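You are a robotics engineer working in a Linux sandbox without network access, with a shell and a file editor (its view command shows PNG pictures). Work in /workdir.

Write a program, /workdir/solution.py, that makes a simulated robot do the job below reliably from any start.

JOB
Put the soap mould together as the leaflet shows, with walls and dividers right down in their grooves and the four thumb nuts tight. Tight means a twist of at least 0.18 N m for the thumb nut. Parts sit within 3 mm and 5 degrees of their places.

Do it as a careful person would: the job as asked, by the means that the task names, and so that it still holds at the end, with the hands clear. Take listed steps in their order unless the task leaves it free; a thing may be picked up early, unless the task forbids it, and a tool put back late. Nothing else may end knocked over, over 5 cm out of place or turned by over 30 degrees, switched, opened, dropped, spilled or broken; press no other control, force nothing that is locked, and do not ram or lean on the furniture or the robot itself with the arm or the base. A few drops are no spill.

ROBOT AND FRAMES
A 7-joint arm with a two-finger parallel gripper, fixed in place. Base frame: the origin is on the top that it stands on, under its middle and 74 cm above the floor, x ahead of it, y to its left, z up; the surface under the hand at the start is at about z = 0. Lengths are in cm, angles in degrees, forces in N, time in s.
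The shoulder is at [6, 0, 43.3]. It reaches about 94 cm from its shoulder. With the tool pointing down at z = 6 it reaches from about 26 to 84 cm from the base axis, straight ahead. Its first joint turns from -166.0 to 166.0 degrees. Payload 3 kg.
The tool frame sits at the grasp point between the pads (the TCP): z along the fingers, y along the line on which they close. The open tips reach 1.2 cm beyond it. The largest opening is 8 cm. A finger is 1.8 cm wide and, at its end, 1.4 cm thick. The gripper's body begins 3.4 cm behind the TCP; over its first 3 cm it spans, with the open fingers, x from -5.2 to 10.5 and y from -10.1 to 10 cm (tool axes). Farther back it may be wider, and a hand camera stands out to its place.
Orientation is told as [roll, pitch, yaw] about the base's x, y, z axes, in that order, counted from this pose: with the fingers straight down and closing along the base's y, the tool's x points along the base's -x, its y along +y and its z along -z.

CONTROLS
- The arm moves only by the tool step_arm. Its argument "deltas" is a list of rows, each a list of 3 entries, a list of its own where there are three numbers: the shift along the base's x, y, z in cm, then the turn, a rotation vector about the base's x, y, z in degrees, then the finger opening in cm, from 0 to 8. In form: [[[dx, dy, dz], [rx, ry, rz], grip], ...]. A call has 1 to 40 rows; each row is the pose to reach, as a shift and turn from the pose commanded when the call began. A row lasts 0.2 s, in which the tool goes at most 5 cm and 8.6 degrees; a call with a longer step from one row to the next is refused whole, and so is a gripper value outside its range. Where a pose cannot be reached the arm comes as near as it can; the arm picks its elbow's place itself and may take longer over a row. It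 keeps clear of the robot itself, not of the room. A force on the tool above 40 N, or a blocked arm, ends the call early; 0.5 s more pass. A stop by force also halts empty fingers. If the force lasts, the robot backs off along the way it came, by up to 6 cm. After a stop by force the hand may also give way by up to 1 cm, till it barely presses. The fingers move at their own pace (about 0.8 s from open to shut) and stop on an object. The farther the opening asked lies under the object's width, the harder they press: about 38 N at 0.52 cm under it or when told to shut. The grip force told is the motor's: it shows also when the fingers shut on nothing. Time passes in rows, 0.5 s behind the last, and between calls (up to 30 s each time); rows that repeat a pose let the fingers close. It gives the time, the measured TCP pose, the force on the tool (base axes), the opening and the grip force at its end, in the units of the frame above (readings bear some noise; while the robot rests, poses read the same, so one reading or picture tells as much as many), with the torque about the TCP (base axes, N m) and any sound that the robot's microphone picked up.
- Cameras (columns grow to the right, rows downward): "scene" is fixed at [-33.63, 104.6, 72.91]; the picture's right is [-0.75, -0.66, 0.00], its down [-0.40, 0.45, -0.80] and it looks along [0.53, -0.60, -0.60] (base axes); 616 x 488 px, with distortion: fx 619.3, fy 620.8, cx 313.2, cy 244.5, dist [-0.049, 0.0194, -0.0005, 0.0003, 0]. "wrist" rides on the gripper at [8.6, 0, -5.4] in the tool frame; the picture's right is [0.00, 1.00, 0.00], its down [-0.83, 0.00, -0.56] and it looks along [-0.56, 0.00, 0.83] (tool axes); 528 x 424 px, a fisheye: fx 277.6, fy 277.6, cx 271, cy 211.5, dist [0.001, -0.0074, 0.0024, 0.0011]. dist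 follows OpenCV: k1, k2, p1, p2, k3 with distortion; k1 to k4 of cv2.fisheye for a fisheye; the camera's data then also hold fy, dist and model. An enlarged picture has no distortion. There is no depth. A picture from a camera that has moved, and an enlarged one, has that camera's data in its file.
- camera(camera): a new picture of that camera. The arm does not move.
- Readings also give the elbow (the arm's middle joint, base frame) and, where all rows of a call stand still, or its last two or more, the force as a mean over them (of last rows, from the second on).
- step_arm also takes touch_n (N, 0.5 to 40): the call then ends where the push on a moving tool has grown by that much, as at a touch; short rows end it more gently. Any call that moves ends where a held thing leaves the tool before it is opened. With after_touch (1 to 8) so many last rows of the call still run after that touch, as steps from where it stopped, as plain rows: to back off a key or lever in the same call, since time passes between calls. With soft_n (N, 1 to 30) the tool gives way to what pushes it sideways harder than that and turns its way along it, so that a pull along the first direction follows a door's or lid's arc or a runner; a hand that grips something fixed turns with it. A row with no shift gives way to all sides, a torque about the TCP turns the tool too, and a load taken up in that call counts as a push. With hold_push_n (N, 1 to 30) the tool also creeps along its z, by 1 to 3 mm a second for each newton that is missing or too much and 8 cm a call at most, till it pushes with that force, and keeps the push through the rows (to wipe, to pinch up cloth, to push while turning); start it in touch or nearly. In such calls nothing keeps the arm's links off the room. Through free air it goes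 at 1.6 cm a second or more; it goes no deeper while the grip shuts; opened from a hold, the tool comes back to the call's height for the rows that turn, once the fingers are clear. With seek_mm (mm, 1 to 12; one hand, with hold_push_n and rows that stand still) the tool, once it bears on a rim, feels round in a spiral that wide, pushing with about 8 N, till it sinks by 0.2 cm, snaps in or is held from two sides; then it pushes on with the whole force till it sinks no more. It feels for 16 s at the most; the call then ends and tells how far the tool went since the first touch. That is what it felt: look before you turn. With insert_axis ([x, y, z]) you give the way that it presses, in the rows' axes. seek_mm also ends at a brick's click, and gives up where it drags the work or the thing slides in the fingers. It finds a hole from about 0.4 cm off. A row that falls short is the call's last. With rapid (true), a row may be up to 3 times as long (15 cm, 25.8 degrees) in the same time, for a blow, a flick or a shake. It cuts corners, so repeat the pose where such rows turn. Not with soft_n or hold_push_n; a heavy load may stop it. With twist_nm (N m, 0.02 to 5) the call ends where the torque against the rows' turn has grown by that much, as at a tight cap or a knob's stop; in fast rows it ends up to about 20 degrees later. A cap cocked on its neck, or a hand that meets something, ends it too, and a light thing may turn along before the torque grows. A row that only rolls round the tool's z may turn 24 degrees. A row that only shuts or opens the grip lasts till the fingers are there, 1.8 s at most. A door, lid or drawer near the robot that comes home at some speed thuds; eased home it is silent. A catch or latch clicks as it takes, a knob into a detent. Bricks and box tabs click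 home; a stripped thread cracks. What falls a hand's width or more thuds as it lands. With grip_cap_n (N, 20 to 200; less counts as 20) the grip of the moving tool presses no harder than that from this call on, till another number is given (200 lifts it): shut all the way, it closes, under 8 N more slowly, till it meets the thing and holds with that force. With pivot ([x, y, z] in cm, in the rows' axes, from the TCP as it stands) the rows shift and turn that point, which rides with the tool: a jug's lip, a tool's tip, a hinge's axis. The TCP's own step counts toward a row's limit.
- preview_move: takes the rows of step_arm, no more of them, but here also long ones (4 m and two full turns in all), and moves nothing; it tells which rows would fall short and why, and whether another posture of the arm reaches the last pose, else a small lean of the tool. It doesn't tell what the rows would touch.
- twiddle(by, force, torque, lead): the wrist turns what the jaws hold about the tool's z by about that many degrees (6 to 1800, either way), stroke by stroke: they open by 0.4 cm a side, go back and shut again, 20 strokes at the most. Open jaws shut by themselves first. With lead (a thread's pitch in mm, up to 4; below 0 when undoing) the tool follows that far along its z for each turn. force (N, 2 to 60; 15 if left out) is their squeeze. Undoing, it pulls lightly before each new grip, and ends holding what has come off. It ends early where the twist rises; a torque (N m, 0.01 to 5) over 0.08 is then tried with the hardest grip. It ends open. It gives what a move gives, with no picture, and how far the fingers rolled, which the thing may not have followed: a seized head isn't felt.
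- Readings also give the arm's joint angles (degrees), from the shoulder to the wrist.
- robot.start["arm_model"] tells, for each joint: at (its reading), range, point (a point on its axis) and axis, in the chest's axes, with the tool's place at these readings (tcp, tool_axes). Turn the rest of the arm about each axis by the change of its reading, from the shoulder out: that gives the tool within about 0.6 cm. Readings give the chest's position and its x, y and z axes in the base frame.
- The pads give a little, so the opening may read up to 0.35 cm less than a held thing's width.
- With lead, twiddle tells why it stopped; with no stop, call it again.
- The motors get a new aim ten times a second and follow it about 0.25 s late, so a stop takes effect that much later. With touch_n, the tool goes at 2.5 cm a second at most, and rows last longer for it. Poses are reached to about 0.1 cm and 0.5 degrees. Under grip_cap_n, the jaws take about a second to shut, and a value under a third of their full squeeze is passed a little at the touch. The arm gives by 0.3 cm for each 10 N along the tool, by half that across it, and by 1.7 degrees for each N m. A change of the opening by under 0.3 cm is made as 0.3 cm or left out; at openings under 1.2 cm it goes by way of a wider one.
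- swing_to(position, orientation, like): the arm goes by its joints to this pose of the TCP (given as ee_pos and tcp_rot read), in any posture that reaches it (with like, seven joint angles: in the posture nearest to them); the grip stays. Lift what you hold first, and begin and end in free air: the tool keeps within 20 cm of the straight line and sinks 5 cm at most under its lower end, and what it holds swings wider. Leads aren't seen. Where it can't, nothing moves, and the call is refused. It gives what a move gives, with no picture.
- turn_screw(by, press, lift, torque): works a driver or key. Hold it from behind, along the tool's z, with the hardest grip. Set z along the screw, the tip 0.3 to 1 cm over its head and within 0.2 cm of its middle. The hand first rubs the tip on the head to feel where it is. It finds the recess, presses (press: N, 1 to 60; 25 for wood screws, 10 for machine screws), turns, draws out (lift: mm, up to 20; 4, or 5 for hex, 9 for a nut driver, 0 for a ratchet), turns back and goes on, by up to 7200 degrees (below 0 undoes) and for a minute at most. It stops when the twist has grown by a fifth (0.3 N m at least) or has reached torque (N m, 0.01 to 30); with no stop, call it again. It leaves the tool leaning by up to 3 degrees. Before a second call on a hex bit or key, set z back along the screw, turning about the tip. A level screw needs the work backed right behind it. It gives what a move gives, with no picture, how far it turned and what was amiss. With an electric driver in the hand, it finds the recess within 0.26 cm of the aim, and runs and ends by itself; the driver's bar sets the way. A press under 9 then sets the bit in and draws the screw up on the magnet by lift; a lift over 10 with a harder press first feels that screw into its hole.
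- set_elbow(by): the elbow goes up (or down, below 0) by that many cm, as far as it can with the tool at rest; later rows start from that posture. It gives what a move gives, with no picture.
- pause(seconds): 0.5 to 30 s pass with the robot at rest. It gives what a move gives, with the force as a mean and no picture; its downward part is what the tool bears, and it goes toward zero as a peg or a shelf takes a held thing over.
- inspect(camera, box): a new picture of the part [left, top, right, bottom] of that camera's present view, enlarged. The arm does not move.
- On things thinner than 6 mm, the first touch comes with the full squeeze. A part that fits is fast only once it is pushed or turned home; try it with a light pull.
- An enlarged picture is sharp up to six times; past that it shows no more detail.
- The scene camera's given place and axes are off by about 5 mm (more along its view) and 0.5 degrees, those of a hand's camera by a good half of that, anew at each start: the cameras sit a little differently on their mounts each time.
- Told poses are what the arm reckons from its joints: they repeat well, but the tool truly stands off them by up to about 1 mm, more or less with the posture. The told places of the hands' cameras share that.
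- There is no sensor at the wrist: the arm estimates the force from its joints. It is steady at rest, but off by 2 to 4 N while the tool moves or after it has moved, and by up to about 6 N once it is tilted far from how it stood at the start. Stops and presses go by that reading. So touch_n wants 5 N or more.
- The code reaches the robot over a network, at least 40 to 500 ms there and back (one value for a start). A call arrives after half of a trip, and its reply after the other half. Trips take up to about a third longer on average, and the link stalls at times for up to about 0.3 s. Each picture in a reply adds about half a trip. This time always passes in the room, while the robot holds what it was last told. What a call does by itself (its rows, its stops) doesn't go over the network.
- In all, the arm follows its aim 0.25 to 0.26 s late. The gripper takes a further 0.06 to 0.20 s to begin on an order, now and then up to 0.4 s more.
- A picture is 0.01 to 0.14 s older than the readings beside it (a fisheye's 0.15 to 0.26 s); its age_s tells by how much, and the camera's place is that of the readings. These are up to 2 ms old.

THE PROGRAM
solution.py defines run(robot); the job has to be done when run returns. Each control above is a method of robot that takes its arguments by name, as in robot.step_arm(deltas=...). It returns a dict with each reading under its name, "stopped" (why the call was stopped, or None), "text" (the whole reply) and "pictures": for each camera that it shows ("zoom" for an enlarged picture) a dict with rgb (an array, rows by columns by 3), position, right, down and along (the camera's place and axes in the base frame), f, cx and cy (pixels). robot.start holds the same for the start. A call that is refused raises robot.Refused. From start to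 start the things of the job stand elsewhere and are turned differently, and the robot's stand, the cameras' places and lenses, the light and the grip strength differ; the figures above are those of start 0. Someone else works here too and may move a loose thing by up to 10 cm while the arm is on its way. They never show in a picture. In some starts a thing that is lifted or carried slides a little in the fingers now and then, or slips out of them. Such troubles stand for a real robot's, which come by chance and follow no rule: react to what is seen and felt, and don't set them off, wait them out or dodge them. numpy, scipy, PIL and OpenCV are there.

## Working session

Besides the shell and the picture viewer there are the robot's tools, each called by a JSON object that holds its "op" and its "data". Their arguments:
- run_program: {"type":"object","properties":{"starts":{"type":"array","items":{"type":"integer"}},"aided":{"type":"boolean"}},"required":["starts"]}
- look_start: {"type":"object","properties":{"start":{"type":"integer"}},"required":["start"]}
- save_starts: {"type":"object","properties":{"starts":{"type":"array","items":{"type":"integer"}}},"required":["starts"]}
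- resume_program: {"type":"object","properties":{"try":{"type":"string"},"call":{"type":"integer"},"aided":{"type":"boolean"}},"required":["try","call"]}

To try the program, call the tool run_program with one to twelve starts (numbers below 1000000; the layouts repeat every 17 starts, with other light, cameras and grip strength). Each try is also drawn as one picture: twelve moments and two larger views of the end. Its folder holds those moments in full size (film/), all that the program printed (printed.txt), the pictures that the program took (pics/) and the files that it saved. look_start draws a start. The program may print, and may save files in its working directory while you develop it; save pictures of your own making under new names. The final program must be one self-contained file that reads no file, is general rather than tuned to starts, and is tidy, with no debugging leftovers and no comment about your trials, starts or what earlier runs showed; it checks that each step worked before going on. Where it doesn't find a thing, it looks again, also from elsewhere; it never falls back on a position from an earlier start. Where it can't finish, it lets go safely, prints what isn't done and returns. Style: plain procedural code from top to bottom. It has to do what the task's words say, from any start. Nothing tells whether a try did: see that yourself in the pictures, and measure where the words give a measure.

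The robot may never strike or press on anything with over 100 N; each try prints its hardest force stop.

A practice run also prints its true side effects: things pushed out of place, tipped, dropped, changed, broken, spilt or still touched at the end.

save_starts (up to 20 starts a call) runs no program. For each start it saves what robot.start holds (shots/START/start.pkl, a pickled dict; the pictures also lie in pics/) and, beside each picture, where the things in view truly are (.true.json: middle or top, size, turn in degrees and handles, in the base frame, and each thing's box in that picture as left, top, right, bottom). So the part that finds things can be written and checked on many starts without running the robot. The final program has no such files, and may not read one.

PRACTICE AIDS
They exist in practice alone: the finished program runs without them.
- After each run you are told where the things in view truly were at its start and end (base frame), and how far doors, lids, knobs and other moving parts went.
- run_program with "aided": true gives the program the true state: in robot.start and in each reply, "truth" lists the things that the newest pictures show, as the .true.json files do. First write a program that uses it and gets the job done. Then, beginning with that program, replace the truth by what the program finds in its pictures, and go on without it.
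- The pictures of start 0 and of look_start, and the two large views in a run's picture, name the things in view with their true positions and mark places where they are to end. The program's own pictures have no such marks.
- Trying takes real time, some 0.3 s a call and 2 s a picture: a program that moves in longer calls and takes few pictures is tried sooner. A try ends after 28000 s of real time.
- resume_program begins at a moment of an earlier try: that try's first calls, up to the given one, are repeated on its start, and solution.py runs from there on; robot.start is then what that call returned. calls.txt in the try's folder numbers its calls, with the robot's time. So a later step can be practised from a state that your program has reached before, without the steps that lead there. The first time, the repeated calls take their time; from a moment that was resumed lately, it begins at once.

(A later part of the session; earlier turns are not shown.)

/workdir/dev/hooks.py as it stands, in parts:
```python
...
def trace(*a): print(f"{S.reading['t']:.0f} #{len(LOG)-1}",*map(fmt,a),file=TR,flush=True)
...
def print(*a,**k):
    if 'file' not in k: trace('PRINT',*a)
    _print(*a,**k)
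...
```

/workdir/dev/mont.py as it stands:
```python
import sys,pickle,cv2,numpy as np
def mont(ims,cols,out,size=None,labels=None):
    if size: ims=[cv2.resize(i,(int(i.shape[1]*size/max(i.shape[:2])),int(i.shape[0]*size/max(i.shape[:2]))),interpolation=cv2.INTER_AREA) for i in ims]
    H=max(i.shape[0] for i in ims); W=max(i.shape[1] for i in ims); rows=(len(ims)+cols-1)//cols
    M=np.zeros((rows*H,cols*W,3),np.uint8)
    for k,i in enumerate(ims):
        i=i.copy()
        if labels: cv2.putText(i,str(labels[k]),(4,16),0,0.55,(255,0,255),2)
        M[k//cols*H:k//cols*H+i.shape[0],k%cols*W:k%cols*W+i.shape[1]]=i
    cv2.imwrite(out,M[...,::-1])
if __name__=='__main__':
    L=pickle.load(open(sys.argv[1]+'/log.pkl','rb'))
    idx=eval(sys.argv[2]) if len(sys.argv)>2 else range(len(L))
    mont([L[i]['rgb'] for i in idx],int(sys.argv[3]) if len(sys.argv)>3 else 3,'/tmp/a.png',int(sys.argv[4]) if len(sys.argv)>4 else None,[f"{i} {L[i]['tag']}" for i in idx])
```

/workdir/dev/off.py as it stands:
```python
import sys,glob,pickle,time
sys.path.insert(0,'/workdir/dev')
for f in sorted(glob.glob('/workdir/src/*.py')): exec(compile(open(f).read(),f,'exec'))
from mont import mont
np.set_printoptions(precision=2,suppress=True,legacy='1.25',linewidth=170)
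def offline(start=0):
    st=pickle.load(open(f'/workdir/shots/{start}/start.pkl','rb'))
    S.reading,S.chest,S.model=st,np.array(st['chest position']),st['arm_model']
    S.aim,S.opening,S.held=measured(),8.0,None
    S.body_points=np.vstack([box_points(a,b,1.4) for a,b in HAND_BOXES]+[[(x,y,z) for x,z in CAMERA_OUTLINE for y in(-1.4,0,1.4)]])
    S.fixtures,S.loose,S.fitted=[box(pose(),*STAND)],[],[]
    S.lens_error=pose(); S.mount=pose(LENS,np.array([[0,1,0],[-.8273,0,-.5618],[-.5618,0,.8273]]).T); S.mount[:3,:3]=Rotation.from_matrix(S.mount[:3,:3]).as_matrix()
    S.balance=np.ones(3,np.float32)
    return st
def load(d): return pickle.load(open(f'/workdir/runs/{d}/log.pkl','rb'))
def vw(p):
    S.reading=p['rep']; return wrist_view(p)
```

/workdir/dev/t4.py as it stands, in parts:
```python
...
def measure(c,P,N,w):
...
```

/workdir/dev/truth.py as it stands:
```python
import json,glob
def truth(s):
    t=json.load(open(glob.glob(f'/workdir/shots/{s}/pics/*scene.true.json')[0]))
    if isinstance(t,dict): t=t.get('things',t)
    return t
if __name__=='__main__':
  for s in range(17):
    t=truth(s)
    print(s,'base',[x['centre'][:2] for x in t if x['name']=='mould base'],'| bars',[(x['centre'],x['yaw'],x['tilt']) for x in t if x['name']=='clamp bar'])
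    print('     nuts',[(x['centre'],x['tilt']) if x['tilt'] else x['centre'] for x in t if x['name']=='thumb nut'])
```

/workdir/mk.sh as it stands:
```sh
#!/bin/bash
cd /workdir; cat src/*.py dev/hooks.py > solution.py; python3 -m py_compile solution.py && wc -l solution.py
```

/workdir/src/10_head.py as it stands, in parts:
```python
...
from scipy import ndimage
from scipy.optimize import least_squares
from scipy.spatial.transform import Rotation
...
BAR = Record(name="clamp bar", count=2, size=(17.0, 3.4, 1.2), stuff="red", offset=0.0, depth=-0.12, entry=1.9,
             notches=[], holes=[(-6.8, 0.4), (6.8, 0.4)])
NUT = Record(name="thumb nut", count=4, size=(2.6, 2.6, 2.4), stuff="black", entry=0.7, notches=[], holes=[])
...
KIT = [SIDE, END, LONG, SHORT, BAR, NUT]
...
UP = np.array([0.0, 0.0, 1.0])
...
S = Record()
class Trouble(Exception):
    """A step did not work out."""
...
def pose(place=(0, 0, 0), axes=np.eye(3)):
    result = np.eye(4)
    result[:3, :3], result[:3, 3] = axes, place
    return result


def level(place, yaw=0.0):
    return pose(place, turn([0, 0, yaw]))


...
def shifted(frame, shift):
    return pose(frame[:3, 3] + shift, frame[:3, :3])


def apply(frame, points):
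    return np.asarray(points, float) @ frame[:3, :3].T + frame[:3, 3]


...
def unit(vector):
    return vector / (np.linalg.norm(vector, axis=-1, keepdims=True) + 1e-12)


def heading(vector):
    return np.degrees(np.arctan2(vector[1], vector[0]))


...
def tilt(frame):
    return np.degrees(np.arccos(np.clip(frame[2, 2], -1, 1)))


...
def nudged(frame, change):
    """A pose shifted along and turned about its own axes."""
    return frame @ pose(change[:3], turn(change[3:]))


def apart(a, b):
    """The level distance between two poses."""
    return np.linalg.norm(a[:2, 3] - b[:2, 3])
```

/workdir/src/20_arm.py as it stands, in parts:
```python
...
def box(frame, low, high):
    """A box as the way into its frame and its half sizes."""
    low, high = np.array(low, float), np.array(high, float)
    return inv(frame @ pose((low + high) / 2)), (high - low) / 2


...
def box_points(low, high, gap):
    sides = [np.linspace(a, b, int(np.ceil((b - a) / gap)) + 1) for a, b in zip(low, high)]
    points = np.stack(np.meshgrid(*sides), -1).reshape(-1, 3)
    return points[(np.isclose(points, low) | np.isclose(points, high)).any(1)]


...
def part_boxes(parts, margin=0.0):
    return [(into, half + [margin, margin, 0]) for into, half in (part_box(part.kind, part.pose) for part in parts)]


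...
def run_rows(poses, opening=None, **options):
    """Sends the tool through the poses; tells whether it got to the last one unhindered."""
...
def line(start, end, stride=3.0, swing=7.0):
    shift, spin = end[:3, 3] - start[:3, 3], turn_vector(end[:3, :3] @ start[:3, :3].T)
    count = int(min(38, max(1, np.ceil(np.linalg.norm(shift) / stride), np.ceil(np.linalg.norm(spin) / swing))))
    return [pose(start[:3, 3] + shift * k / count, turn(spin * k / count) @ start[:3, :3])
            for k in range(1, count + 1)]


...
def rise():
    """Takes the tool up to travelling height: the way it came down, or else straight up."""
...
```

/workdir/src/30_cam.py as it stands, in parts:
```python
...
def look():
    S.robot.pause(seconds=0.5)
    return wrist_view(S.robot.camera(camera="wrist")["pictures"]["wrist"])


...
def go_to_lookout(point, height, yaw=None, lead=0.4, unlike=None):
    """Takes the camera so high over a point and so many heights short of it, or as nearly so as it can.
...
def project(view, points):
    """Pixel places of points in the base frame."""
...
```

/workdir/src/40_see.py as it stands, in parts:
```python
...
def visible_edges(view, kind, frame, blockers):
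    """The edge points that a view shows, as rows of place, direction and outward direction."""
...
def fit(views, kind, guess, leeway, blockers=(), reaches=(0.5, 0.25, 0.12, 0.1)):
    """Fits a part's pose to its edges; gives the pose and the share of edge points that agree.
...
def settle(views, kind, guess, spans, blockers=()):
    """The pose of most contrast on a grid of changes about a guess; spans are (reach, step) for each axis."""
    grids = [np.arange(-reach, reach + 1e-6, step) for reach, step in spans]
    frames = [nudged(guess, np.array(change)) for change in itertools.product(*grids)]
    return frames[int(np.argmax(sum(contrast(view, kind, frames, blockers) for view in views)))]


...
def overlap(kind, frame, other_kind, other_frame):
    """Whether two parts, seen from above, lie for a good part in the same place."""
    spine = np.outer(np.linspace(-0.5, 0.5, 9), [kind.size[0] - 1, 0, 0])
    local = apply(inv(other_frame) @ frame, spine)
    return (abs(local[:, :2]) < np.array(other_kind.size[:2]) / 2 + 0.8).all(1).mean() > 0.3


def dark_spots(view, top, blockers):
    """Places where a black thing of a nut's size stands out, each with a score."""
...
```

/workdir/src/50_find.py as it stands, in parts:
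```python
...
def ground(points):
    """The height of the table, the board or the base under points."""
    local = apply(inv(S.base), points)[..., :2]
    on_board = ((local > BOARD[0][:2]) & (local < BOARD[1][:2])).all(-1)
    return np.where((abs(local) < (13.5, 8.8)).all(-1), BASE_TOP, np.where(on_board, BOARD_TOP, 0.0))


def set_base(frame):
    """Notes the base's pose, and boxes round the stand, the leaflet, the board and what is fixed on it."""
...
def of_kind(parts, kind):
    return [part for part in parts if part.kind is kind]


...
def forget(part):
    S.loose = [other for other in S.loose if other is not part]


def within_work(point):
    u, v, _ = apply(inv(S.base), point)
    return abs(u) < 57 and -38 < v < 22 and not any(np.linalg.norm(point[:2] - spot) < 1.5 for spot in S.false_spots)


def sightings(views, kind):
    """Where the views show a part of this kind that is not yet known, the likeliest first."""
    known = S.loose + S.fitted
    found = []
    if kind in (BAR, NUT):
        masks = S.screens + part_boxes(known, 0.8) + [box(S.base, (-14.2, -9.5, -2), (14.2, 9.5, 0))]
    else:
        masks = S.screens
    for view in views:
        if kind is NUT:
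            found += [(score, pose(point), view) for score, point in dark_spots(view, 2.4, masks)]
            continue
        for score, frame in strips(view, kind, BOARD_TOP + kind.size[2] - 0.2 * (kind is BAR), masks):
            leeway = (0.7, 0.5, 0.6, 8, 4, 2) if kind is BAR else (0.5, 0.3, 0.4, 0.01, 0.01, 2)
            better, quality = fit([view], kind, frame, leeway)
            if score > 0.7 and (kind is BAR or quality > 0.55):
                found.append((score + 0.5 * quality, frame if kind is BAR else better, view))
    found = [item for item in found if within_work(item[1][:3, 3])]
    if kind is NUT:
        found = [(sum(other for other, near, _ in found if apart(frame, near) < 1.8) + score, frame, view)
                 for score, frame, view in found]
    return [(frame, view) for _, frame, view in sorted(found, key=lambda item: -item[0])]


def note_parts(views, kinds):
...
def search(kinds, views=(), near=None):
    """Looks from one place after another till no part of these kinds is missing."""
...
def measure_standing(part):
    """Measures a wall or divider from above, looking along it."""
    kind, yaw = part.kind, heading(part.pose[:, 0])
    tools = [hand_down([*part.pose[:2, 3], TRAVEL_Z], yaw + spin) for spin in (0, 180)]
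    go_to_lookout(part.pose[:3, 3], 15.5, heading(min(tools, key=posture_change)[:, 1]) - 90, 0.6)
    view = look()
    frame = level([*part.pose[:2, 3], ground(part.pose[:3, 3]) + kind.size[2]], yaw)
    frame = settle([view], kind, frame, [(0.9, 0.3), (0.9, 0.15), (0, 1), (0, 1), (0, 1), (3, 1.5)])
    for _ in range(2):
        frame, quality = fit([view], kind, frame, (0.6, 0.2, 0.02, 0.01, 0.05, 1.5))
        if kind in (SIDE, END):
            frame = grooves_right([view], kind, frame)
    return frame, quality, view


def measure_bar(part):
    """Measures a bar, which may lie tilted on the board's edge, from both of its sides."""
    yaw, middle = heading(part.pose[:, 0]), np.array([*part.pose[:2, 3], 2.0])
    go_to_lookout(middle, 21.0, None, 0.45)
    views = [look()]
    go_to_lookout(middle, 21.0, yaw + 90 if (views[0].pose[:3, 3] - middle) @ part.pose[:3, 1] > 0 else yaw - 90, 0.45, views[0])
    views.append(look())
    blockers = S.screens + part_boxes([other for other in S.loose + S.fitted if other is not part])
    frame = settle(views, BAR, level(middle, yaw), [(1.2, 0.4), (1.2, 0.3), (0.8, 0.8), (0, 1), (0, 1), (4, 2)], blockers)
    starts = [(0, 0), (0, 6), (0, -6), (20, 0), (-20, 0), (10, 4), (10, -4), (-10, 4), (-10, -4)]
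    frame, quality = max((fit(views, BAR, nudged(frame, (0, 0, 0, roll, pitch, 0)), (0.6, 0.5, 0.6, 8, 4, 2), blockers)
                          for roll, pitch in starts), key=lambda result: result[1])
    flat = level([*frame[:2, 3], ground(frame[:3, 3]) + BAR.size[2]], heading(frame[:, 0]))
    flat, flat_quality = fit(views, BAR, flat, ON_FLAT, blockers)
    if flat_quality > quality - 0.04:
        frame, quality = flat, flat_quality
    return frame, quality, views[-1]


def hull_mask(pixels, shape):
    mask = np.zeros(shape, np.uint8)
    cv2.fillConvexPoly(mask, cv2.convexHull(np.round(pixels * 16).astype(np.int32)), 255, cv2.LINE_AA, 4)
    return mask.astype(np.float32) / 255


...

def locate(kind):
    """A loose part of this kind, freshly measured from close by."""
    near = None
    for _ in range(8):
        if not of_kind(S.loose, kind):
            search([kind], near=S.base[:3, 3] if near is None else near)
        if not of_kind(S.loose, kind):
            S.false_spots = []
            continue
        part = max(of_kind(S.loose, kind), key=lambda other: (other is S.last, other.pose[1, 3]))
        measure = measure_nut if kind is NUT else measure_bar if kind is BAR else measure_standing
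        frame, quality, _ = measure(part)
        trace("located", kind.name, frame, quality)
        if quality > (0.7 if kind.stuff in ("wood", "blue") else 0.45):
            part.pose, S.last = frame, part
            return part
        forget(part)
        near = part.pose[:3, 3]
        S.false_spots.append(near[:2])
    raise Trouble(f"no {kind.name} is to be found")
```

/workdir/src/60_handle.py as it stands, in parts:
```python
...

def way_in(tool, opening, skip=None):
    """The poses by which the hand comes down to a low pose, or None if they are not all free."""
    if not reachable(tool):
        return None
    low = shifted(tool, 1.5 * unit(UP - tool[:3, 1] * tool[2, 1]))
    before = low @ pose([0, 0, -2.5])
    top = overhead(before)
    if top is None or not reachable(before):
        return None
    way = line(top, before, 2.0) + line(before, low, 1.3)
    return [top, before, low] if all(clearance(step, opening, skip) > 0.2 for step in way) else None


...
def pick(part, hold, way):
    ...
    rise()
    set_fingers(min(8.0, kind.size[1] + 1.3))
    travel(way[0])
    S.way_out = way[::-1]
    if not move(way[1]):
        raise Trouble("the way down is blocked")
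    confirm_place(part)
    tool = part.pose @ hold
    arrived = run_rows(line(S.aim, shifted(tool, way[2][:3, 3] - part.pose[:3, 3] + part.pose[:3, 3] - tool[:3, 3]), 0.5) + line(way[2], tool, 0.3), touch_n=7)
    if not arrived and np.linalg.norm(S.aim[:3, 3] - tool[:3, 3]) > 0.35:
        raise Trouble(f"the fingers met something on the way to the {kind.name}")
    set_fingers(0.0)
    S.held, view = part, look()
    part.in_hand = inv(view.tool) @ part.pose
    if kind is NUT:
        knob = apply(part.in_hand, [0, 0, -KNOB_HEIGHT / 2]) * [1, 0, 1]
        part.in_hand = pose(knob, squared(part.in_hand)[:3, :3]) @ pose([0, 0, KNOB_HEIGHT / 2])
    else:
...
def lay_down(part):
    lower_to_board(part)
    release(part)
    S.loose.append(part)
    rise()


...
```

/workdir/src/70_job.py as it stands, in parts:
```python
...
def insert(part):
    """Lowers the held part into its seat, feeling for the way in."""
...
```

```bash
cd /workdir && cat > dev/n2.py <<'E'
exec(open('dev/off.py').read())
from truth import truth
offline(0)
for s in (6,10,14,15,3,4,11,13):
    L=load(f'017_start{s}'); T=truth(s)
    sv=[p for p in L if p['tag'] in('find_base','_run')]
    S.racks=[];S.loose=[];S.false_spots=[]
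    S.lens_error=sv[-1]['state']['lens']; set_base(sv[-1]['state']['base'])
    views=[vw(p) for p in sv[-7:]]
    t=time.time(); note_parts(views,KIT[:-1]); 
    def near(k,f):
        c=[np.array(x['centre'][:2]) for x in T if x['name']==k.name]
        return min(np.linalg.norm(f[:2,3]-q) for q in c)
    print(s,[round(near(p.kind,p.pose),1) for p in S.loose],round(time.time()-t))
    masks = S.screens + part_boxes(S.loose, 0.8) + [box(S.base, (-14.2, -9.5, -2), (14.2, 9.5, 0))]
    N=[np.array(x['centre']) for x in T if x['name']=='thumb nut']
    D=[[(sc,pt) for sc,pt in dark_spots(v,2.4,masks) if within_work(pt)] for v in views]
    for n in N: print('   nut',n,[max([round(float(sc),1) for sc,pt in d if np.linalg.norm(pt[:2]-n[:2])<2.2],default=0) for d in D])
    print('   false',[(k,round(float(sc),1),pt[:2].round().tolist()) for k,d in enumerate(D) for sc,pt in d if all(np.linalg.norm(pt[:2]-n[:2])>=2.2 for n in N) and sc>0.45])
E
python3 dev/n2.py
```

```text
6 [0.2, 0.1, 0.1, 0.3, 0.1, 0.1, 0.5, 1.2] 17
   nut [31.8 10.4  1.2] [1.7, 1.7, 0, 0, 1.3, 1.0, 0]
   nut [34.8 16.1  2.4] [1.7, 1.6, 0, 0, 0.8, 0.6, 0]
   nut [42.4 15.2  2.4] [1.6, 1.5, 0, 0, 1.0, 0, 0]
   nut [46.9 13.2  1.3] [1.4, 1.3, 0, 0, 0.9, 0, 0]
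   false [(0, 0.6, [14.0, 2.0]), (1, 0.7, [14.0, 3.0])]
10 [0.1, 0.1, 0.3, 0.2, 0.2, 0.1, 0.7, 0.3] 14
   nut [11.  44.9  1.2] [1.7, 1.7, 0, 0, 1.6, 1.2, 0]
   nut [15.9 37.1  2.4] [1.5, 1.3, 0, 0, 1.0, 0.8, 0]
   nut [10.6 34.3  1.2] [1.6, 1.8, 0, 0, 0.9, 0.9, 0]
   nut [13.7 28.4  1.2] [1.0, 1.0, 0, 0, 1.1, 1.2, 0]
   false [(3, 0.6, [31.0, -4.0]), (3, 0.6, [32.0, -1.0]), (4, 0.9, [33.0, 1.0])]
14 [0.2, 0.0, 0.1, 0.2, 0.2, 0.1, 0.4, 0.7] 13
   nut [ 9.4 52.6  1.2] [0, 0, 0, 0, 0, 1.3, 0]
   nut [14.  39.3  1.2] [1.5, 1.4, 0, 0, 1.2, 0.8, 0]
   nut [13.9 29.9  1.2] [1.7, 1.4, 0, 0, 0.8, 1.0, 0]
   nut [17.1 23.2  2.4] [1.1, 1.1, 0, 0, 0.6, 1.0, 0]
   false [(1, 1.7, [11.0, 51.0]), (3, 0.5, [38.0, -4.0]), (4, 0.9, [49.0, 21.0]), (4, 1.7, [10.0, 50.0]), (5, 0.5, [14.0, 46.0]), (6, 0.5, [38.0, 76.0])]
15 [0.1, 0.3, 0.1, 0.1, 0.1, 0.1, 1.0, 3.1] 18
   nut [ 9.5 51.3  1.2] [1.7, 1.7, 0, 0, 1.7, 1.2, 0]
   nut [13.6 45.1  1.2] [1.0, 1.0, 0, 0, 1.6, 1.0, 0]
   nut [17.5 37.   2.4] [1.4, 1.3, 0, 0, 1.1, 1.2, 0]
   nut [19.  30.5  2.4] [1.4, 1.0, 0, 0, 0.8, 1.5, 0]
   false [(1, 0.7, [47.0, 44.0]), (3, 0.7, [29.0, -4.0]), (3, 0.8, [35.0, 0.0]), (4, 1.0, [34.0, 1.0]), (4, 0.6, [14.0, 22.0]), (5, 0.6, [14.0, 18.0]), (6, 0.6, [30.0, 75.0])]
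3 [0.2, 0.3, 0.0, 0.2, 0.2, 0.2, 0.6, 0.9] 16
   nut [19.  43.7  2.4] [1.2, 1.0, 0, 0, 1.3, 0.7, 0]
   nut [19.  39.5  2.4] [1.2, 1.1, 0, 0, 1.1, 0.7, 0]
   nut [18.1 34.   2.4] [1.3, 1.1, 0, 0, 0.7, 0.7, 0]
   nut [11.4 32.2  1.2] [1.6, 1.8, 0, 0, 0.7, 1.0, 0]
   false [(5, 0.6, [14.0, 28.0]), (6, 0.5, [27.0, 73.0]), (6, 0.7, [39.0, 76.0])]
4 [0.0, 0.0, 0.1, 0.1, 0.1, 0.1, 0.7, 1.0] 12
   nut [12.7 48.1  1.2] [1.8, 1.5, 0, 0, 1.5, 1.1, 0]
   nut [21.8 42.   2.4] [0.9, 0.9, 0.3, 0, 1.4, 0.9, 0]
   nut [12.  34.   1.2] [1.6, 1.7, 0, 0, 0.7, 1.0, 0]
   nut [19.  25.5  2.4] [1.1, 1.0, 0, 0, 0.8, 1.3, 0]
   false [(3, 0.5, [42.0, -4.0]), (3, 0.6, [27.0, -3.0]), (3, 0.5, [35.0, -3.0]), (3, 0.5, [32.0, -3.0]), (5, 0.5, [14.0, 37.0]), (6, 0.8, [26.0, 76.0])]
11 [0.2, 0.1, 0.2, 0.1, 0.2, 0.1, 0.6, 0.6] 13
   nut [16.1 53.2  2.4] [1.6, 1.7, 0, 0, 1.3, 0.7, 1.2]
   nut [17.2 40.1  2.4] [1.2, 1.3, 0, 0, 0.9, 1.0, 0]
   nut [12.1 27.9  1.2] [1.7, 1.6, 0, 0, 1.1, 1.5, 0]
   nut [19.  25.5  2.4] [1.0, 0.7, 0.5, 0, 0.9, 1.7, 0]
   false [(3, 1.0, [37.0, -5.0]), (3, 0.7, [40.0, -2.0]), (4, 0.5, [14.0, 24.0]), (5, 0.6, [23.0, 76.0]), (6, 0.7, [32.0, 75.0])]
13 [0.1, 0.2, 0.1, 0.1, 0.1, 0.2, 0.3, 2.0] 19
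   nut [17.9 44.   2.4] [1.5, 1.3, 0, 0, 1.4, 0.6, 0]
   nut [19.  39.5  2.4] [1.3, 1.1, 0, 0, 1.0, 0.6, 0]
   nut [13.8 33.9  1.2] [1.4, 1.5, 0, 0, 0.9, 0.9, 0]
   nut [15.7 26.8  2.4] [1.6, 1.3, 0, 0, 0.7, 1.1, 0]
   false [(6, 0.5, [33.0, 74.0]), (6, 0.5, [28.0, 75.0]), (6, 0.6, [42.0, 76.0]), (6, 0.5, [43.0, 79.0])]
```

```bash
cd /workdir && cat >> dev/off.py <<'E'
def draw(view,kind,frame,col=(0,255,0),im=None,crop=None,k=3):
    if im is None: im=cv2.resize((255*(view.rgb/255.)**0.6).astype(np.uint8),None,fx=k,fy=k,interpolation=cv2.INTER_CUBIC)
    rows=visible_edges(view,kind,frame,[])
    for q in project(view,apply(frame,rows[:,0])): cv2.circle(im,(int((q[0]+.5)*k),int((q[1]+.5)*k)),1,col,-1)
    return im
def cut(im,view,point,half,k=3):
    c=((project(view,point)+.5)*k).astype(int); im=cv2.copyMakeBorder(im,half,half,half,half,0)
    c=np.clip(c,0,np.array(im.shape[1::-1])-2*half)
    return im[c[1]:c[1]+2*half,c[0]:c[0]+2*half]
def restore(p):
    st=p['state']; K={k.name:k for k in KIT}
    S.lens_error=st['lens']; S.racks=list(st['racks']); set_base(st['base']); S.false_spots=[]
    S.loose=[Record(kind=K[n],pose=f) for n,f in st['loose']]; S.fitted=[Record(kind=K[n],pose=f) for n,f in st['fitted']]
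    S.reading=p['rep']; S.aim=p['aim']
E
cat > /tmp/m.py <<'E'
exec(open('dev/off.py').read())
offline(0)
ims=[];lab=[]
for s,idx,f in [(6,(11,12),pose([82.04,33.06,1.86],Rotation.from_euler('xyz',[11,3.2,24.5],degrees=True).as_matrix())),(13,(9,10),pose([37.13,77.02,1.3],Rotation.from_euler('xyz',[11.7,-3.6,-162.8],degrees=True).as_matrix()))]:
    L=load(f'017_start{s}'); f=f@pose([0,0,.6])
    for i in idx:
        restore(L[i]); v=vw(L[i]); ims.append(cut(draw(v,BAR,f),v,f[:3,3],330)); lab.append(f'{s}#{i} {v.pose[:3,3].round()}')
mont(ims,2,'/tmp/a.png',600,lab)
E
python3 /tmp/m.py
```

```text
(no output)
```

View /tmp/a.png

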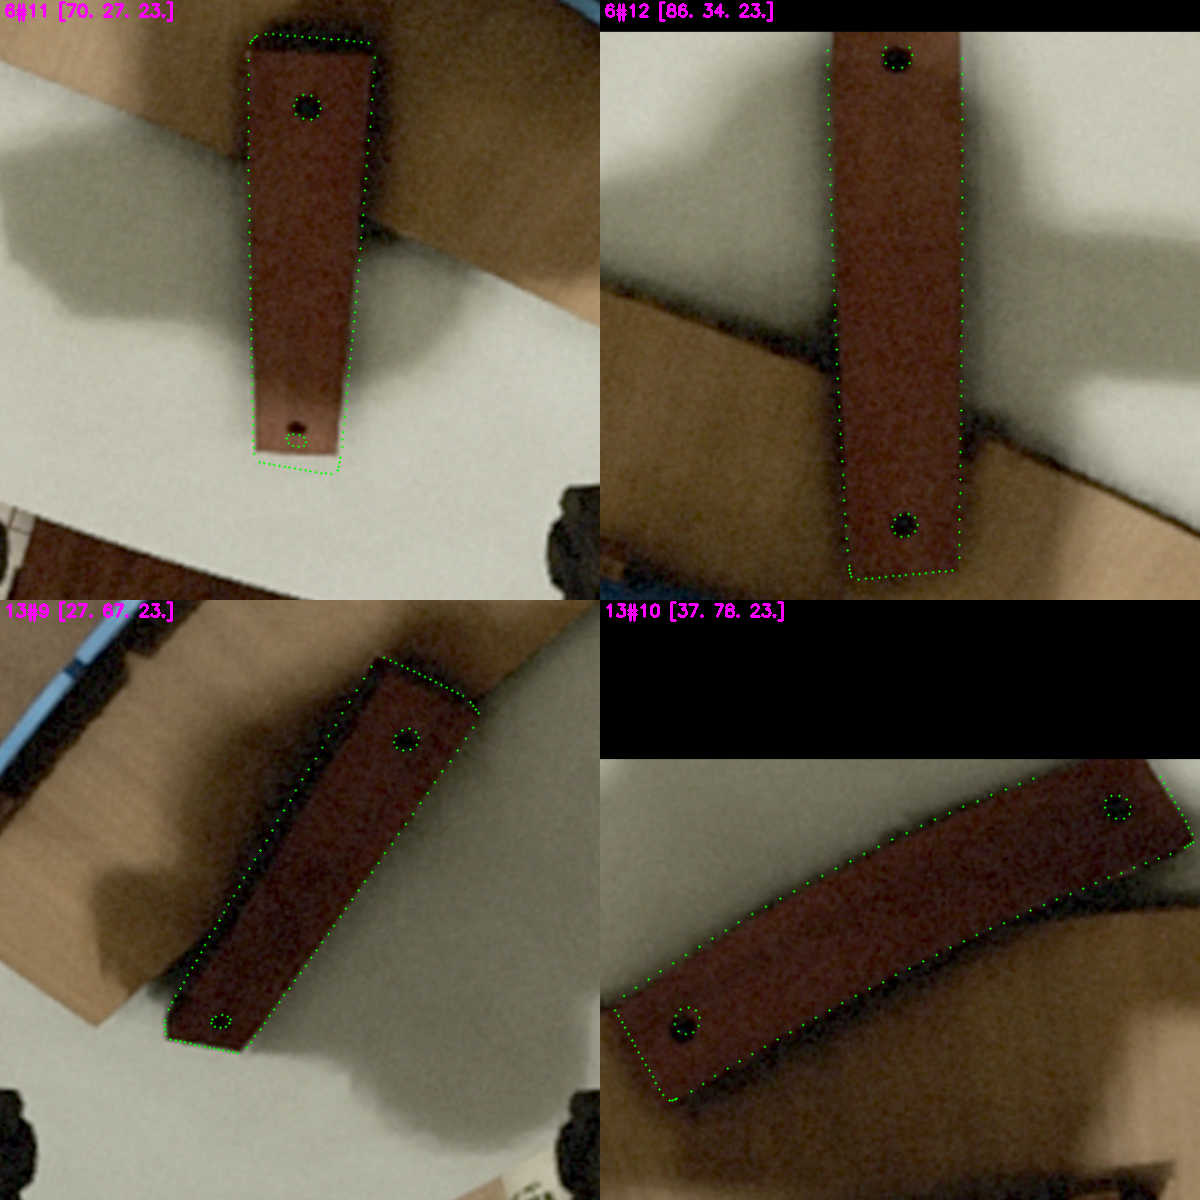

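```bash
cd /workdir && python3 - <<'E'
p='src/50_find.py'; s=open(p).read()
a=s.index("def measure_bar"); b=s.index("def hull_mask")
new='''def resting(frame, bias):
    """The pose in which a bar at this place and yaw would rest if its weight bore so far off its middle."""
    frame = level([*apply(frame, [0, 0, -BAR.size[2]])[:2], 0], heading(frame[:, 0]))
    under = box_points((-BAR.size[0] / 2, -BAR.size[1] / 2, 0), (BAR.size[0] / 2, BAR.size[1] / 2, 0), 0.2)
    height, along, across = linprog([1, *(bias @ frame[:3, :2])], -np.c_[np.ones(len(under)), under[:, :2]],
                                    -ground(apply(frame, under)), bounds=(None, None)).x
    lean = np.degrees(np.arcsin(np.clip([across, -along, 0], -0.8, 0.8)))
    return nudged(frame, (0, 0, height, *lean)) @ pose([0, 0, BAR.size[2]])


def bar_pose(views, guess, blockers):
    """The pose of a bar near a guess: one in which it can rest, unless another fits the views clearly better."""
    guess = settle(views, BAR, guess, [(2.4, 0.4), (1.2, 0.3), (0.8, 0.8), (0, 1), (0, 1), (4, 2)], blockers)
    results = []
    for bias in (0, -0.8, 0.8):
        frame = guess
        for leeway in ((0.6, 0.5, 0.2, 3, 1, 2), (0.3, 0.3, 0.04, 1, 0.4, 1)):
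            frame, quality = fit(views, BAR, resting(frame, bias * S.base[:3, 0]), leeway, blockers)
        results.append((quality + 0.12, frame, quality))
    for roll, pitch in ((0, 0), (0, 7), (0, -7), (20, 0), (-20, 0)):
        frame, quality = fit(views, BAR, nudged(guess, (0, 0, 0, roll, pitch, 0)), (0.6, 0.5, 0.6, 8, 4, 2), blockers)
        results.append((quality, frame, quality))
    return max(results, key=lambda result: result[0])[1:]


def measure_bar(part):
    """Measures a bar, which may lie tilted on the board's edge, from two sides."""
    middle, views = np.array([*part.pose[:2, 3], 2.0]), []
    for _ in range(2):
        go_to_lookout(middle, 21.0, None, 0.45, views[0] if views else None)
        views.append(look())
    blockers = S.screens + part_boxes([other for other in S.loose + S.fitted if other is not part])
    return bar_pose(views, level(middle, heading(part.pose[:, 0])), blockers)


'''
s=s[:a]+new+s[b:]
s=s.replace("    return frame, quality, view\n","    return frame, quality\n").replace("    return frame, quality, views[-1]\n","    return frame, quality\n").replace("frame, quality, _ = measure(part)","frame, quality = measure(part)")
s=s.replace('''            found += [(score, pose(point), view) for score, point in dark_spots(view, 2.4, masks)]
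''','''            for score, point in dark_spots(view, 2.4, masks):
                ray = point - view.pose[:3, 3]
                found.append((score, pose(point + ray * (ground(point) + 1.7 - point[2]) / ray[2] + 0.7 * UP), view))
''')
s=s.replace('''        found = [(sum(other for other, near, _ in found if apart(frame, near) < 1.8) + score, frame, view)
                 for score, frame, view in found]
''','''        found = [(sum(other for other, near, _ in found if apart(frame, near) < 1.5) + score, frame, view)
                 for score, frame, view in found]
        found = [item for item in found if item[0] > 1.3]
''')
open(p,'w').write(s)
p='src/10_head.py'; s=open(p).read()
s=s.replace("import least_squares","import least_squares, linprog")
open(p,'w').write(s)
E
cat > dev/n3.py <<'E'
exec(open('dev/off.py').read())
offline(0); S.racks=[]
rng=np.random.default_rng(0); err=[]
for s in (6,10,14,15,3,4,11,13):
    L=load(f'017_start{s}'); out=[]
    for i,p in enumerate(L):
        if 'target' in p and 'bar' in p['target']['name']:
            x=p['target']; restore(p)
            views=[vw(q) for q in (L[i-1],p)]
            t=time.time()
            f,q=bar_pose(views,level([*(np.array(x['centre'][:2])+rng.normal(size=2)*.5),2.0],x['yaw']+90+rng.normal()),S.screens)
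            e=apply(f,[0,0,-.6])-x['centre']
            out.append(f"t{x['tilt']}/{tilt(f):.1f} e{e} q{q:.2f}")
    print(s,' | '.join(out).replace('  ',' '))
print(time.time()-t)
E
python3 dev/n3.py
```

```text
6 t0/0.0 e[-0.02 0.01 -0.02] q0.76 | t6/6.3 e[ 0.02 -0.11 -0. ] q0.79
10 t0/0.1 e[-0.07 0.09 -0.02] q0.72 | t6/6.7 e[0.02 0.08 0. ] q0.75
14 t0/0.4 e[ 0.08 -0.01 -0. ] q0.85 | t0/1.3 e[ 0.02 -0.03 -0.03] q0.87
15 t0/0.5 e[-0.13 0.01 -0.04] q0.66 | t6/4.1 e[-0.04 -0.01 0.05] q0.64
3 t16/15.6 e[-0.06 0.04 0.04] q0.85 | t0/0.2 e[-0.01 0.1  0. ] q0.64
4 t0/0.2 e[ 0.03 0.01 -0.01] q0.75 | t26/26.1 e[0.01 0.03 0. ] q0.78
11 t10/8.9 e[ 0.03 -0.05 -0.03] q0.83 | t5/4.5 e[0.04 0.04 0.01] q0.83
13 t14/14.0 e[0.05 0.08 0.03] q0.64 | t6/6.0 e[0.12 0.08 0.02] q0.70
1.0147175788879395
```

```bash
cd /workdir && python3 - <<'E'
p='src/50_find.py'; s=open(p).read()
a=s.index("def locate")
s=s[:a]+'''def locate(kind):
    """A loose part of this kind, freshly measured from close by."""
    near = S.base[:3, 3]
    for _ in range(8):
        if not of_kind(S.loose, kind):
            search([kind], near=near)
        if not of_kind(S.loose, kind):
            S.false_spots = []
            continue
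        part = of_kind(S.loose, kind)[0]
        measure = measure_nut if kind is NUT else measure_bar if kind is BAR else measure_standing
        try:
            frame, quality = measure(part)
        except Trouble:
            frame, quality = part.pose, 0.0
        trace("located", kind.name, frame, quality)
        forget(part)
        if quality > (0.5 if kind is BAR else 0.7) and not any(overlap(kind, frame, kind, other.pose) for other in of_kind(S.fitted, kind)):
            part.pose, S.last = frame, part
            S.loose = [other for other in S.loose if other.kind is not kind or apart(other.pose, frame) > 1.5] + [part]
            return part
        near = part.pose[:3, 3]
        S.false_spots.append(near[:2])
    raise Trouble(f"no {kind.name} is to be found")


'''
open(p,'w').write(s)
p='src/60_handle.py'; s=open(p).read()
s=s.replace("    S.loose.append(part)\n    rise()","    S.loose.insert(0, part)\n    rise()")
s=s.replace("""    arrived = run_rows(line(S.aim, shifted(tool, way[2][:3, 3] - part.pose[:3, 3] + part.pose[:3, 3] - tool[:3, 3]), 0.5) + line(way[2], tool, 0.3), touch_n=7)
""","""    low = just_over(tool)
    arrived = run_rows(line(S.aim, low, 0.5) + line(low, tool, 0.3), touch_n=7)
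""")
s=s.replace('''def way_in(''','''def just_over(tool):
    """The tool drawn a little upward, square to its closing line."""
    return shifted(tool, 1.5 * unit(UP - tool[:3, 1] * tool[2, 1]))


def way_in(''').replace("    low = shifted(tool, 1.5 * unit(UP - tool[:3, 1] * tool[2, 1]))\n","    low = just_over(tool)\n")
open(p,'w').write(s)
p='src/70_job.py'; s=open(p).read()
s=s.replace("        S.loose.append(part)\n    rise()","        S.loose.insert(0, part)\n    rise()")
open(p,'w').write(s)
E
./mk.sh
```

```text
1566 solution.py
```

{"op": "run_program", "data": {"starts": [1,6,14], "aided": true}}

```text
start 1: the program ran to its end; ended at 2127 s after 1093 calls; force stops 0; side effects: none; picture: runs/018_start1/film.png
truly, at the start (base frame, cm): side wall middle [33.5, 50.0, 3.5], turned 180.0 degrees; end wall middle [34.5, 56.0, 3.5], turned 180.0 degrees; clamp bar middle [37.1, 69.4, 1.8], turned 69.0 degrees; side wall middle [33.5, 12.0, 3.5], turned 0.0 degrees; end wall middle [34.5, 6.0, 3.5], turned 0.0 degrees; clamp bar middle [27.5, -8.2, 1.8], turned -46.0 degrees; long divider middle [34.5, 61.5, 3.4], turned 0.0 degrees; short divider middle [34.5, 0.5, 3.4], turned 0.0 degrees; thumb nut middle [13.7, 46.7, 1.2], turned -172.0 degrees; thumb nut middle [10.7, 33.6, 1.2], turned 2.0 degrees; thumb nut middle [14.0, 28.1, 1.2], turned -1.0 degrees; thumb nut middle [9.9, 22.3, 1.2], turned -178.0 degrees; mould base middle [34.5, 31.0, 5.4], turned -90.0 degrees; mould work board middle [31.5, 31.0, 1.2], turned -90.0 degrees; soap mould leaflet middle [58.5, 31.0, 13.3], turned -90.0 degrees
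truly, at the end (base frame, cm): side wall middle [27.7, 31.1, 5.4], turned -90.0 degrees; end wall middle [34.6, 40.6, 5.5], turned 180.0 degrees; clamp bar middle [34.4, 42.2, 8.3], turned -90.0 degrees; side wall middle [41.3, 31.0, 5.4], turned 90.0 degrees; long divider middle [34.5, 31.0, 5.4], turned 89.0 degrees; short divider middle [34.5, 31.1, 5.4], turned -1.0 degrees; thumb nut middle [27.7, 42.2, 10.1], turned -23.0 degrees; thumb nut middle [18.1, 46.2, 2.4], turned 60.0 degrees; thumb nut middle [9.9, 22.3, 1.2], turned -178.0 degrees; mould work board middle [31.5, 31.0, 1.2], turned -90.0 degrees; mould base middle [34.5, 31.0, 5.4], turned -90.0 degrees; soap mould leaflet middle [58.5, 31.0, 13.3], turned -90.0 degrees
trying again: a place is out of reach
trying again: a place is out of reach
trying again: a place is out of reach
trying again: a place is out of reach
trying again: a place is out of reach
trying again: a place is out of reach
trying again: a place is out of reach
trying again: a place is out of reach
trying again: a place is out of reach
trying again: a place is out of reach
trying again: a place is out of reach
trying again: a place is out of reach
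trying again: a place is out of reach
trying again: a place is out of reach
trying again: a place is out of reach
trying again: a place is out of reach
trying again: a place is out of reach
trying again: a place is out of reach
Not finished: too many tries with the thumb nut

start 6: the program ran to its end; ended at 638 s after 387 calls; force stops 0; side effects: mould long is still touched; picture: runs/018_start6/film.png
truly, at the start (base frame, cm): side wall middle [20.0, 33.5, 3.5], turned -90.0 degrees; end wall middle [14.0, 34.5, 3.5], turned -90.0 degrees; clamp bar middle [0.2, 40.2, 1.8], turned 28.0 degrees; side wall middle [58.0, 33.5, 3.5], turned 90.0 degrees; end wall middle [64.0, 34.5, 3.5], turned 90.0 degrees; clamp bar middle [82.0, 33.1, 1.5], turned -65.0 degrees; long divider middle [8.5, 34.5, 3.4], turned 90.0 degrees; short divider middle [69.5, 34.5, 3.4], turned 90.0 degrees; thumb nut middle [31.8, 10.4, 1.2], turned -114.0 degrees; thumb nut middle [34.8, 16.1, 2.4], turned -14.0 degrees; thumb nut middle [42.4, 15.2, 2.4], turned 111.0 degrees; thumb nut middle [46.9, 13.2, 1.3], turned 1.0 degrees; soap mould leaflet middle [39.0, 58.5, 13.3], turned 0.0 degrees; mould base middle [39.0, 34.5, 5.4], turned 0.0 degrees; mould work board middle [39.0, 31.5, 1.2], turned 0.0 degrees
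truly, at the end (base frame, cm): side wall middle [39.0, 41.3, 5.5], turned 180.0 degrees; end wall middle [29.4, 34.5, 5.5], turned -90.0 degrees; clamp bar middle [0.2, 40.2, 1.8], turned 28.0 degrees; side wall middle [38.9, 27.7, 5.5], turned 0.0 degrees; end wall middle [48.5, 34.3, 5.5], turned 90.0 degrees; clamp bar middle [82.1, 33.1, 1.5], turned -65.0 degrees; long divider middle [35.1, 34.4, 15.8], turned -1.0 degrees; short divider middle [69.5, 34.5, 3.4], turned 90.0 degrees; thumb nut middle [31.8, 10.4, 1.2], turned -114.0 degrees; thumb nut middle [34.8, 16.1, 2.4], turned -14.0 degrees; thumb nut middle [42.4, 15.2, 2.4], turned 111.0 degrees; thumb nut middle [46.9, 13.2, 1.3], turned 1.0 degrees; mould base middle [39.0, 34.5, 5.4], turned 0.0 degrees; mould work board middle [39.0, 31.5, 1.2], turned 0.0 degrees; soap mould leaflet middle [39.0, 58.5, 13.3], turned 0.0 degrees
trying again: the long divider does not go in
Not finished: the arm cannot swing there (it found no way there; nothing moved)

start 14: the program ran to its end; ended at 1167 s after 503 calls; force stops 0; side effects: mould nut0 is still touched; picture: runs/018_start14/film.png
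truly, at the start (base frame, cm): side wall middle [33.5, 55.0, 3.5], turned -180.0 degrees; end wall middle [34.5, 61.0, 3.5], turned -180.0 degrees; clamp bar middle [34.3, 75.8, 1.8], turned -46.0 degrees; side wall middle [33.5, 17.0, 3.5], turned 0.0 degrees; end wall middle [34.5, 11.0, 3.5], turned 0.0 degrees; clamp bar middle [34.3, -3.8, 1.8], turned 44.0 degrees; long divider middle [34.5, 66.5, 3.4], turned 0.0 degrees; short divider middle [34.5, 5.5, 3.4], turned 0.0 degrees; thumb nut middle [9.4, 52.6, 1.2], turned -61.0 degrees; thumb nut middle [14.0, 39.3, 1.2], turned 145.0 degrees; thumb nut middle [13.9, 29.9, 1.2], turned -170.0 degrees; thumb nut middle [17.1, 23.2, 2.4], turned -59.0 degrees; soap mould leaflet middle [58.5, 36.0, 13.3], turned -90.0 degrees; mould base middle [34.5, 36.0, 5.4], turned -90.0 degrees; mould work board middle [31.5, 36.0, 1.2], turned -90.0 degrees
truly, at the end (base frame, cm): side wall middle [27.8, 36.2, 5.4], turned -90.0 degrees; end wall middle [34.6, 45.6, 5.5], turned 179.0 degrees; clamp bar middle [34.5, 47.3, 8.3], turned -90.0 degrees; side wall middle [41.4, 36.0, 5.4], turned 90.0 degrees; end wall middle [34.6, 26.4, 5.5], turned -1.0 degrees; clamp bar middle [34.6, 24.9, 8.3], turned -90.0 degrees; long divider middle [34.6, 36.0, 5.4], turned 90.0 degrees; short divider middle [34.6, 36.1, 5.4], turned -1.0 degrees; thumb nut middle [9.5, 54.5, 15.0], turned -61.0 degrees; thumb nut middle [27.8, 47.3, 10.1], turned 56.0 degrees; thumb nut middle [41.3, 24.9, 10.1], turned 88.0 degrees; thumb nut middle [17.1, 23.2, 2.4], turned -59.0 degrees; mould work board middle [31.5, 36.0, 1.2], turned -90.0 degrees; mould base middle [34.5, 36.1, 5.4], turned -90.0 degrees
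trying again: the arm cannot swing there (it found no way there; nothing moved)
Not finished: the arm cannot swing there (it found no way there; nothing moved)
```

```bash
cd /workdir && grep -E "stud|nut|twiddle|STOP" runs/018_start1/trace.txt | grep -v stock| cut -c1-190 | head -24; echo; tail -n 42 runs/018_start6/trace.txt | cut -c1-150; echo; grep -A40 -m1 stud runs/018_start14/trace.txt | cut -c1-170
```

```text
810 #122 stud [-0.15  0.18 -0.  ][-0. -0.  0.] 0.59
821 #126 located thumb nut [10.53 33.65  2.41][ 0.1 -0.  -0. ] 1.38
860 #128 nut start 0 0.66 0.66 0.60
879 #128 nut start 1 0.57 0.50 0.00
944 #128 twiddle 900.00 [41.28, 19.87, 11.17] None
1007 #128 twiddle 900.00 [41.31, 19.79, 10.93] None
1033 #128 twiddle 163.00 [41.38, 19.78, 10.82] the twist at the wrist rose to the torque asked for
1037 #130 stud [ 0.2  -0.01 -0.  ][-0.  0. -0.] 0.38
1051 #134 located thumb nut [13.66 46.71  2.41][ 0.4 -0.1 -0. ] 1.24
1086 #136 nut start 0 0.70 0.55 0.01
1152 #136 twiddle 900.00 [27.58, 42.27, 11.05] None
1216 #136 twiddle 900.00 [27.62, 42.24, 10.7] None
1253 #136 twiddle 279.00 [27.59, 42.24, 10.62] the twist at the wrist rose to the torque asked for
1256 #138 stud [-0.04 -0.14 -0.  ][ 0. -0. -0.] 0.59
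1267 #142 located thumb nut [13.89 28.08  2.41][0.1 0.1 0. ] 1.24
1315 #146 stud [ 0.05  0.25 -0.  ][0. 0. 0.] 0.35
1329 #150 located thumb nut [18.05 46.39  3.6 ][0.3 0.  0. ] 1.07
1367 #154 stud [ 0.03 -0.03  0.  ][ 0. -0. -0.] 1.00
1376 #158 located thumb nut [18.04 46.31  3.6 ][ 0.3 -0.4 -0. ] 1.30
1414 #162 stud [-0.04 -0.13  0.  ][ 0. -0.  0.] 0.56
1423 #166 located thumb nut [17.97 46.26  3.6 ][0.3 0.  0. ] 1.31
1460 #170 stud [ 0.13 -0.02 -0.  ][-0. -0. -0.] 0.47
1470 #174 located thumb nut [18.04 46.22  3.6 ][0.3 0.1 0. ] 1.28
1509 #178 stud [ 0.02 -0.16 -0.  ][-0.  0.  0.] 0.24

485 #63 held [ 0.04 -0.01  0.06][-0.   3.8  0. ] 0.66 True
485 #63 tap 6 1.17
495 #64 held [ 0.69  0.02 -1.53][-0.   6.6 -0. ] 0.65 True
495 #64 tap 7 0.48
507 #65 held [ 0.13  0.04 -1.19][-0.  13.4  0. ] 0.76 True
507 #65 tap 8 0.81
520 #66 held [0.97 0.02 0.23][  0.  -10.6  -0. ] 0.45 False
520 #66 tap 9 2.65
526 #67 held [-0.15  0.01  0.12][ 0.  -1.3  0. ] 0.60 False
534 #68 held [-0.04  0.02  0.29][ 0. -2. -0.] 0.57 True
534 #68 tap 10 2.83
545 #69 held [ 0.09  0.02 -0.64][-0.   5.  -0.1] 0.74 True
545 #69 tap 11 2.24
557 #70 held [ 0.2   0.01 -0.73][-0.  10.3 -0.1] 0.54 True
557 #70 tap 12 2.67
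566 #71 held [ 2.3   0.02 -2.38][ 0.   8.8 -0. ] 0.70 True
566 #71 tap 13 2.56
573 #72 held [ 2.42  0.01 -2.43][ 0.  10.6  0. ] 0.56 True
573 #72 tap 14 4.22
578 #73 held [ 1.06  0.   -0.22][0.  0.2 0. ] 0.58 False
583 #74 held [ 0.32  0.   -0.29][ 0. -1.  0.] 0.56 True
583 #74 tap 15 3.74
589 #75 held [ 0.46  0.01 -0.31][ 0.  1. -0.] 0.57 True
589 #75 tap 16 3.61
594 #76 held [2.54 0.04 0.21][ 0.  -6.6  0. ] 0.51 True
594 #76 tap 17 2.34
601 #77 held [1.16 0.03 0.83][ 0.  -4.5  0. ] 0.75 True
601 #77 tap 18 2.10
606 #78 held [0.47 0.01 1.  ][ 0. -3. -0.] 0.78 True
606 #78 tap 19 2.37
611 #79 held [-0.03  0.01  0.01][ 0. -0. -0.] 0.85 False
616 #80 held [-0.05 -0.    0.  ][ 0. -0. -0.] 0.85 False
616 #80 tap 20 2.37
622 #81 held [-0.02  0.    0.01][ 0. -0. -0.] 0.81 False
622 #81 tap 21 2.37
627 #82 held [-0.03  0.    0.01][ 0. -0. -0.] 0.83 False
627 #82 tap 22 2.37
633 #83 held [-0.02  0.    0.  ][ 0. -0. -0.] 0.84 False
633 #83 tap 23 2.37
636 #83 PRINT trying again: the long divider does not go in
636 #83 PRINT Not finished: the arm cannot swing there (it found no way there; nothing moved)
636 #83 real time 1703 cpu 93

720 #92 stud [-0.23  0.16  0.  ][-0. -0.  0.] 1.00
730 #96 located thumb nut [13.72 29.97  2.4 ][0.2 0.1 0. ] 1.23
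730 #96 plan [13.72 29.97  2.52][180.    0.   89.2] True
742 #97 confirm [ 0.06  0.01 -0.01][0. 0. 0.] 0.53
769 #98 nut start 0 0.56 0.47 0.00
833 #98 twiddle 900.00 [41.4, 24.93, 11.03] None
896 #98 twiddle 900.00 [41.38, 24.84, 10.85] None
921 #98 twiddle 135.00 [41.32, 24.8, 10.74] the twist at the wrist rose to the torque asked for
925 #100 stud [-0.11 -0.29 -0.  ][ 0.  0. -0.] 0.29
935 #104 located thumb nut [14.01 39.36  2.4 ][ 0.2 -0.2 -0. ] 0.98
935 #104 plan [14.02 39.36  2.53][-180.     0.    89.2] True
946 #105 confirm [-0.04 -0.02 -0.01][ 0. -0. -0.] 0.76
974 #106 nut start 0 0.59 0.47 0.01
1038 #106 twiddle 900.00 [27.69, 47.26, 11.18] None
1100 #106 twiddle 900.00 [27.8, 47.27, 11.01] None
1125 #106 twiddle 158.00 [27.82, 47.3, 10.91] the twist at the wrist rose to the torque asked for
1129 #108 stud [-0.16  0.09 -0.  ][-0. -0. -0.] 0.59
1140 #112 located thumb nut [ 9.5  52.65  0.  ][180.   0. 180.] 0.97
1140 #112 plan [ 9.5  52.65  1.68][-180.   -50.   -90.8] False
1151 #113 confirm [ 0.04  0.01 -0.01][ 0. -0.  0.] 0.42
1164 #114 PRINT trying again: the arm cannot swing there (it found no way there; nothing moved)
1164 #114 PRINT Not finished: the arm cannot swing there (it found no way there; nothing moved)
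1164 #114 real time 2526 cpu 105
```

```bash
cd /workdir; grep -v stock runs/018_start6/trace.txt | head -62 | tail -44| cut -c1-130; python3 dev/mont.py runs/018_start6 "range(48,60)" 4 400
```

```text
164 #21 held [0.01 0.01 0.02][ 0.  -0.5 -0.1] 0.85 False
169 #22 held [ 0. -0.  0.][ 0.  -0.3 -0. ] 0.89 False
174 #23 held [ 0.   -0.    0.02][ 0.  -0.4 -0. ] 0.89 False
180 #24 held [0.01 0.   0.03][ 0.  -0.4 -0. ] 0.81 False
180 #24 tap 0 6.39
188 #25 held [ 0.   -0.    0.03][ 0.  -0.5 -0. ] 0.84 False
188 #25 tap 1 6.36
195 #26 held [-0.04  0.    0.03][ 0.  -1.8 -0. ] 0.85 False
195 #26 tap 2 5.98
208 #27 held [-0.04 -0.    0.06][ 0.  -2.2 -0. ] 0.82 True
208 #27 tap 3 1.31
216 #28 held [-0.04 -0.   -0.04][-0.   0.2 -0. ] 0.82 False
216 #28 tap 4 6.46
221 #29 held [-0.04 -0.    0.02][ 0.  -0.4 -0. ] 0.82 False
227 #30 held [-0.03 -0.   -0.03][ 0.  -0.2 -0. ] 0.87 False
227 #30 tap 5 6.43
240 #30 tap 6 0.07
248 #31 seated? [-0.01 -0.04 -0.  ][-0.   0.  -0.1] 0.97
252 #32 located end wall [63.93 34.5   5.69][-0.   0.  89.5] 0.96
252 #32 plan [ 0.   0.  -1.6][180.   0. 180.] True
258 #33 confirm [ 0.01 -0.   -0.  ][0.  0.1 0. ] 0.78
264 #34 gripped [0.   0.11 0.02][ 0. -0. -0.] 0.73
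271 #35 held [0.03 0.   0.  ][ 0.  -0.5 -0. ] 0.84 False
275 #36 held [0.03 0.   0.  ][ 0.  -0.7 -0. ] 0.75 False
280 #37 held [ 0.02  0.01 -0.  ][ 0.  -0.5 -0. ] 0.79 False
287 #38 held [0.02 0.   0.  ][ 0. -1. -0.] 0.77 False
287 #38 tap 0 4.28
300 #38 tap 1 0.05
306 #39 seated? [-0.05 -0.06 -0.14][ 0.  -0.2 -0.2] 0.99
309 #40 located end wall [13.93 34.51  5.7 ][  0.   -0.  -90.5] 0.84
309 #40 plan [ 0.   0.  -1.6][180.   0.  -0.] True
316 #41 confirm [-0.03 -0.03 -0.03][-0.  -0.2 -0.1] 0.72
322 #42 gripped [-0.01 -0.1  -0.01][-0.  0. -0.] 0.74
328 #43 held [-0.04 -0.   -0.13][ 0.  -0.3 -0. ] 0.90 False
332 #44 held [-0.04 -0.01 -0.  ][-0.   0.8 -0. ] 0.82 False
337 #45 held [-0.05 -0.01  0.01][-0.   1.2 -0. ] 0.91 False
344 #46 held [-0.06 -0.01  0.01][-0.   1.1 -0. ] 0.89 False
344 #46 tap 0 4.40
356 #46 tap 1 0.04
362 #47 seated? [ 0.02 -0.04 -0.11][ 0.  -0.3 -0.2] 0.97
366 #48 located long divider [ 8.51 34.58  5.58][-0.  -0.  89.9] 0.82
366 #48 plan [-1.   0.  -1.6][180.   0. 180.] True
372 #49 confirm [ 0.04  0.05 -0.02][-0.5 -0.  -0.1] 0.87
378 #50 gripped [-0.02 -0.06 -0.01][-0. -0. -0.] 0.63
```

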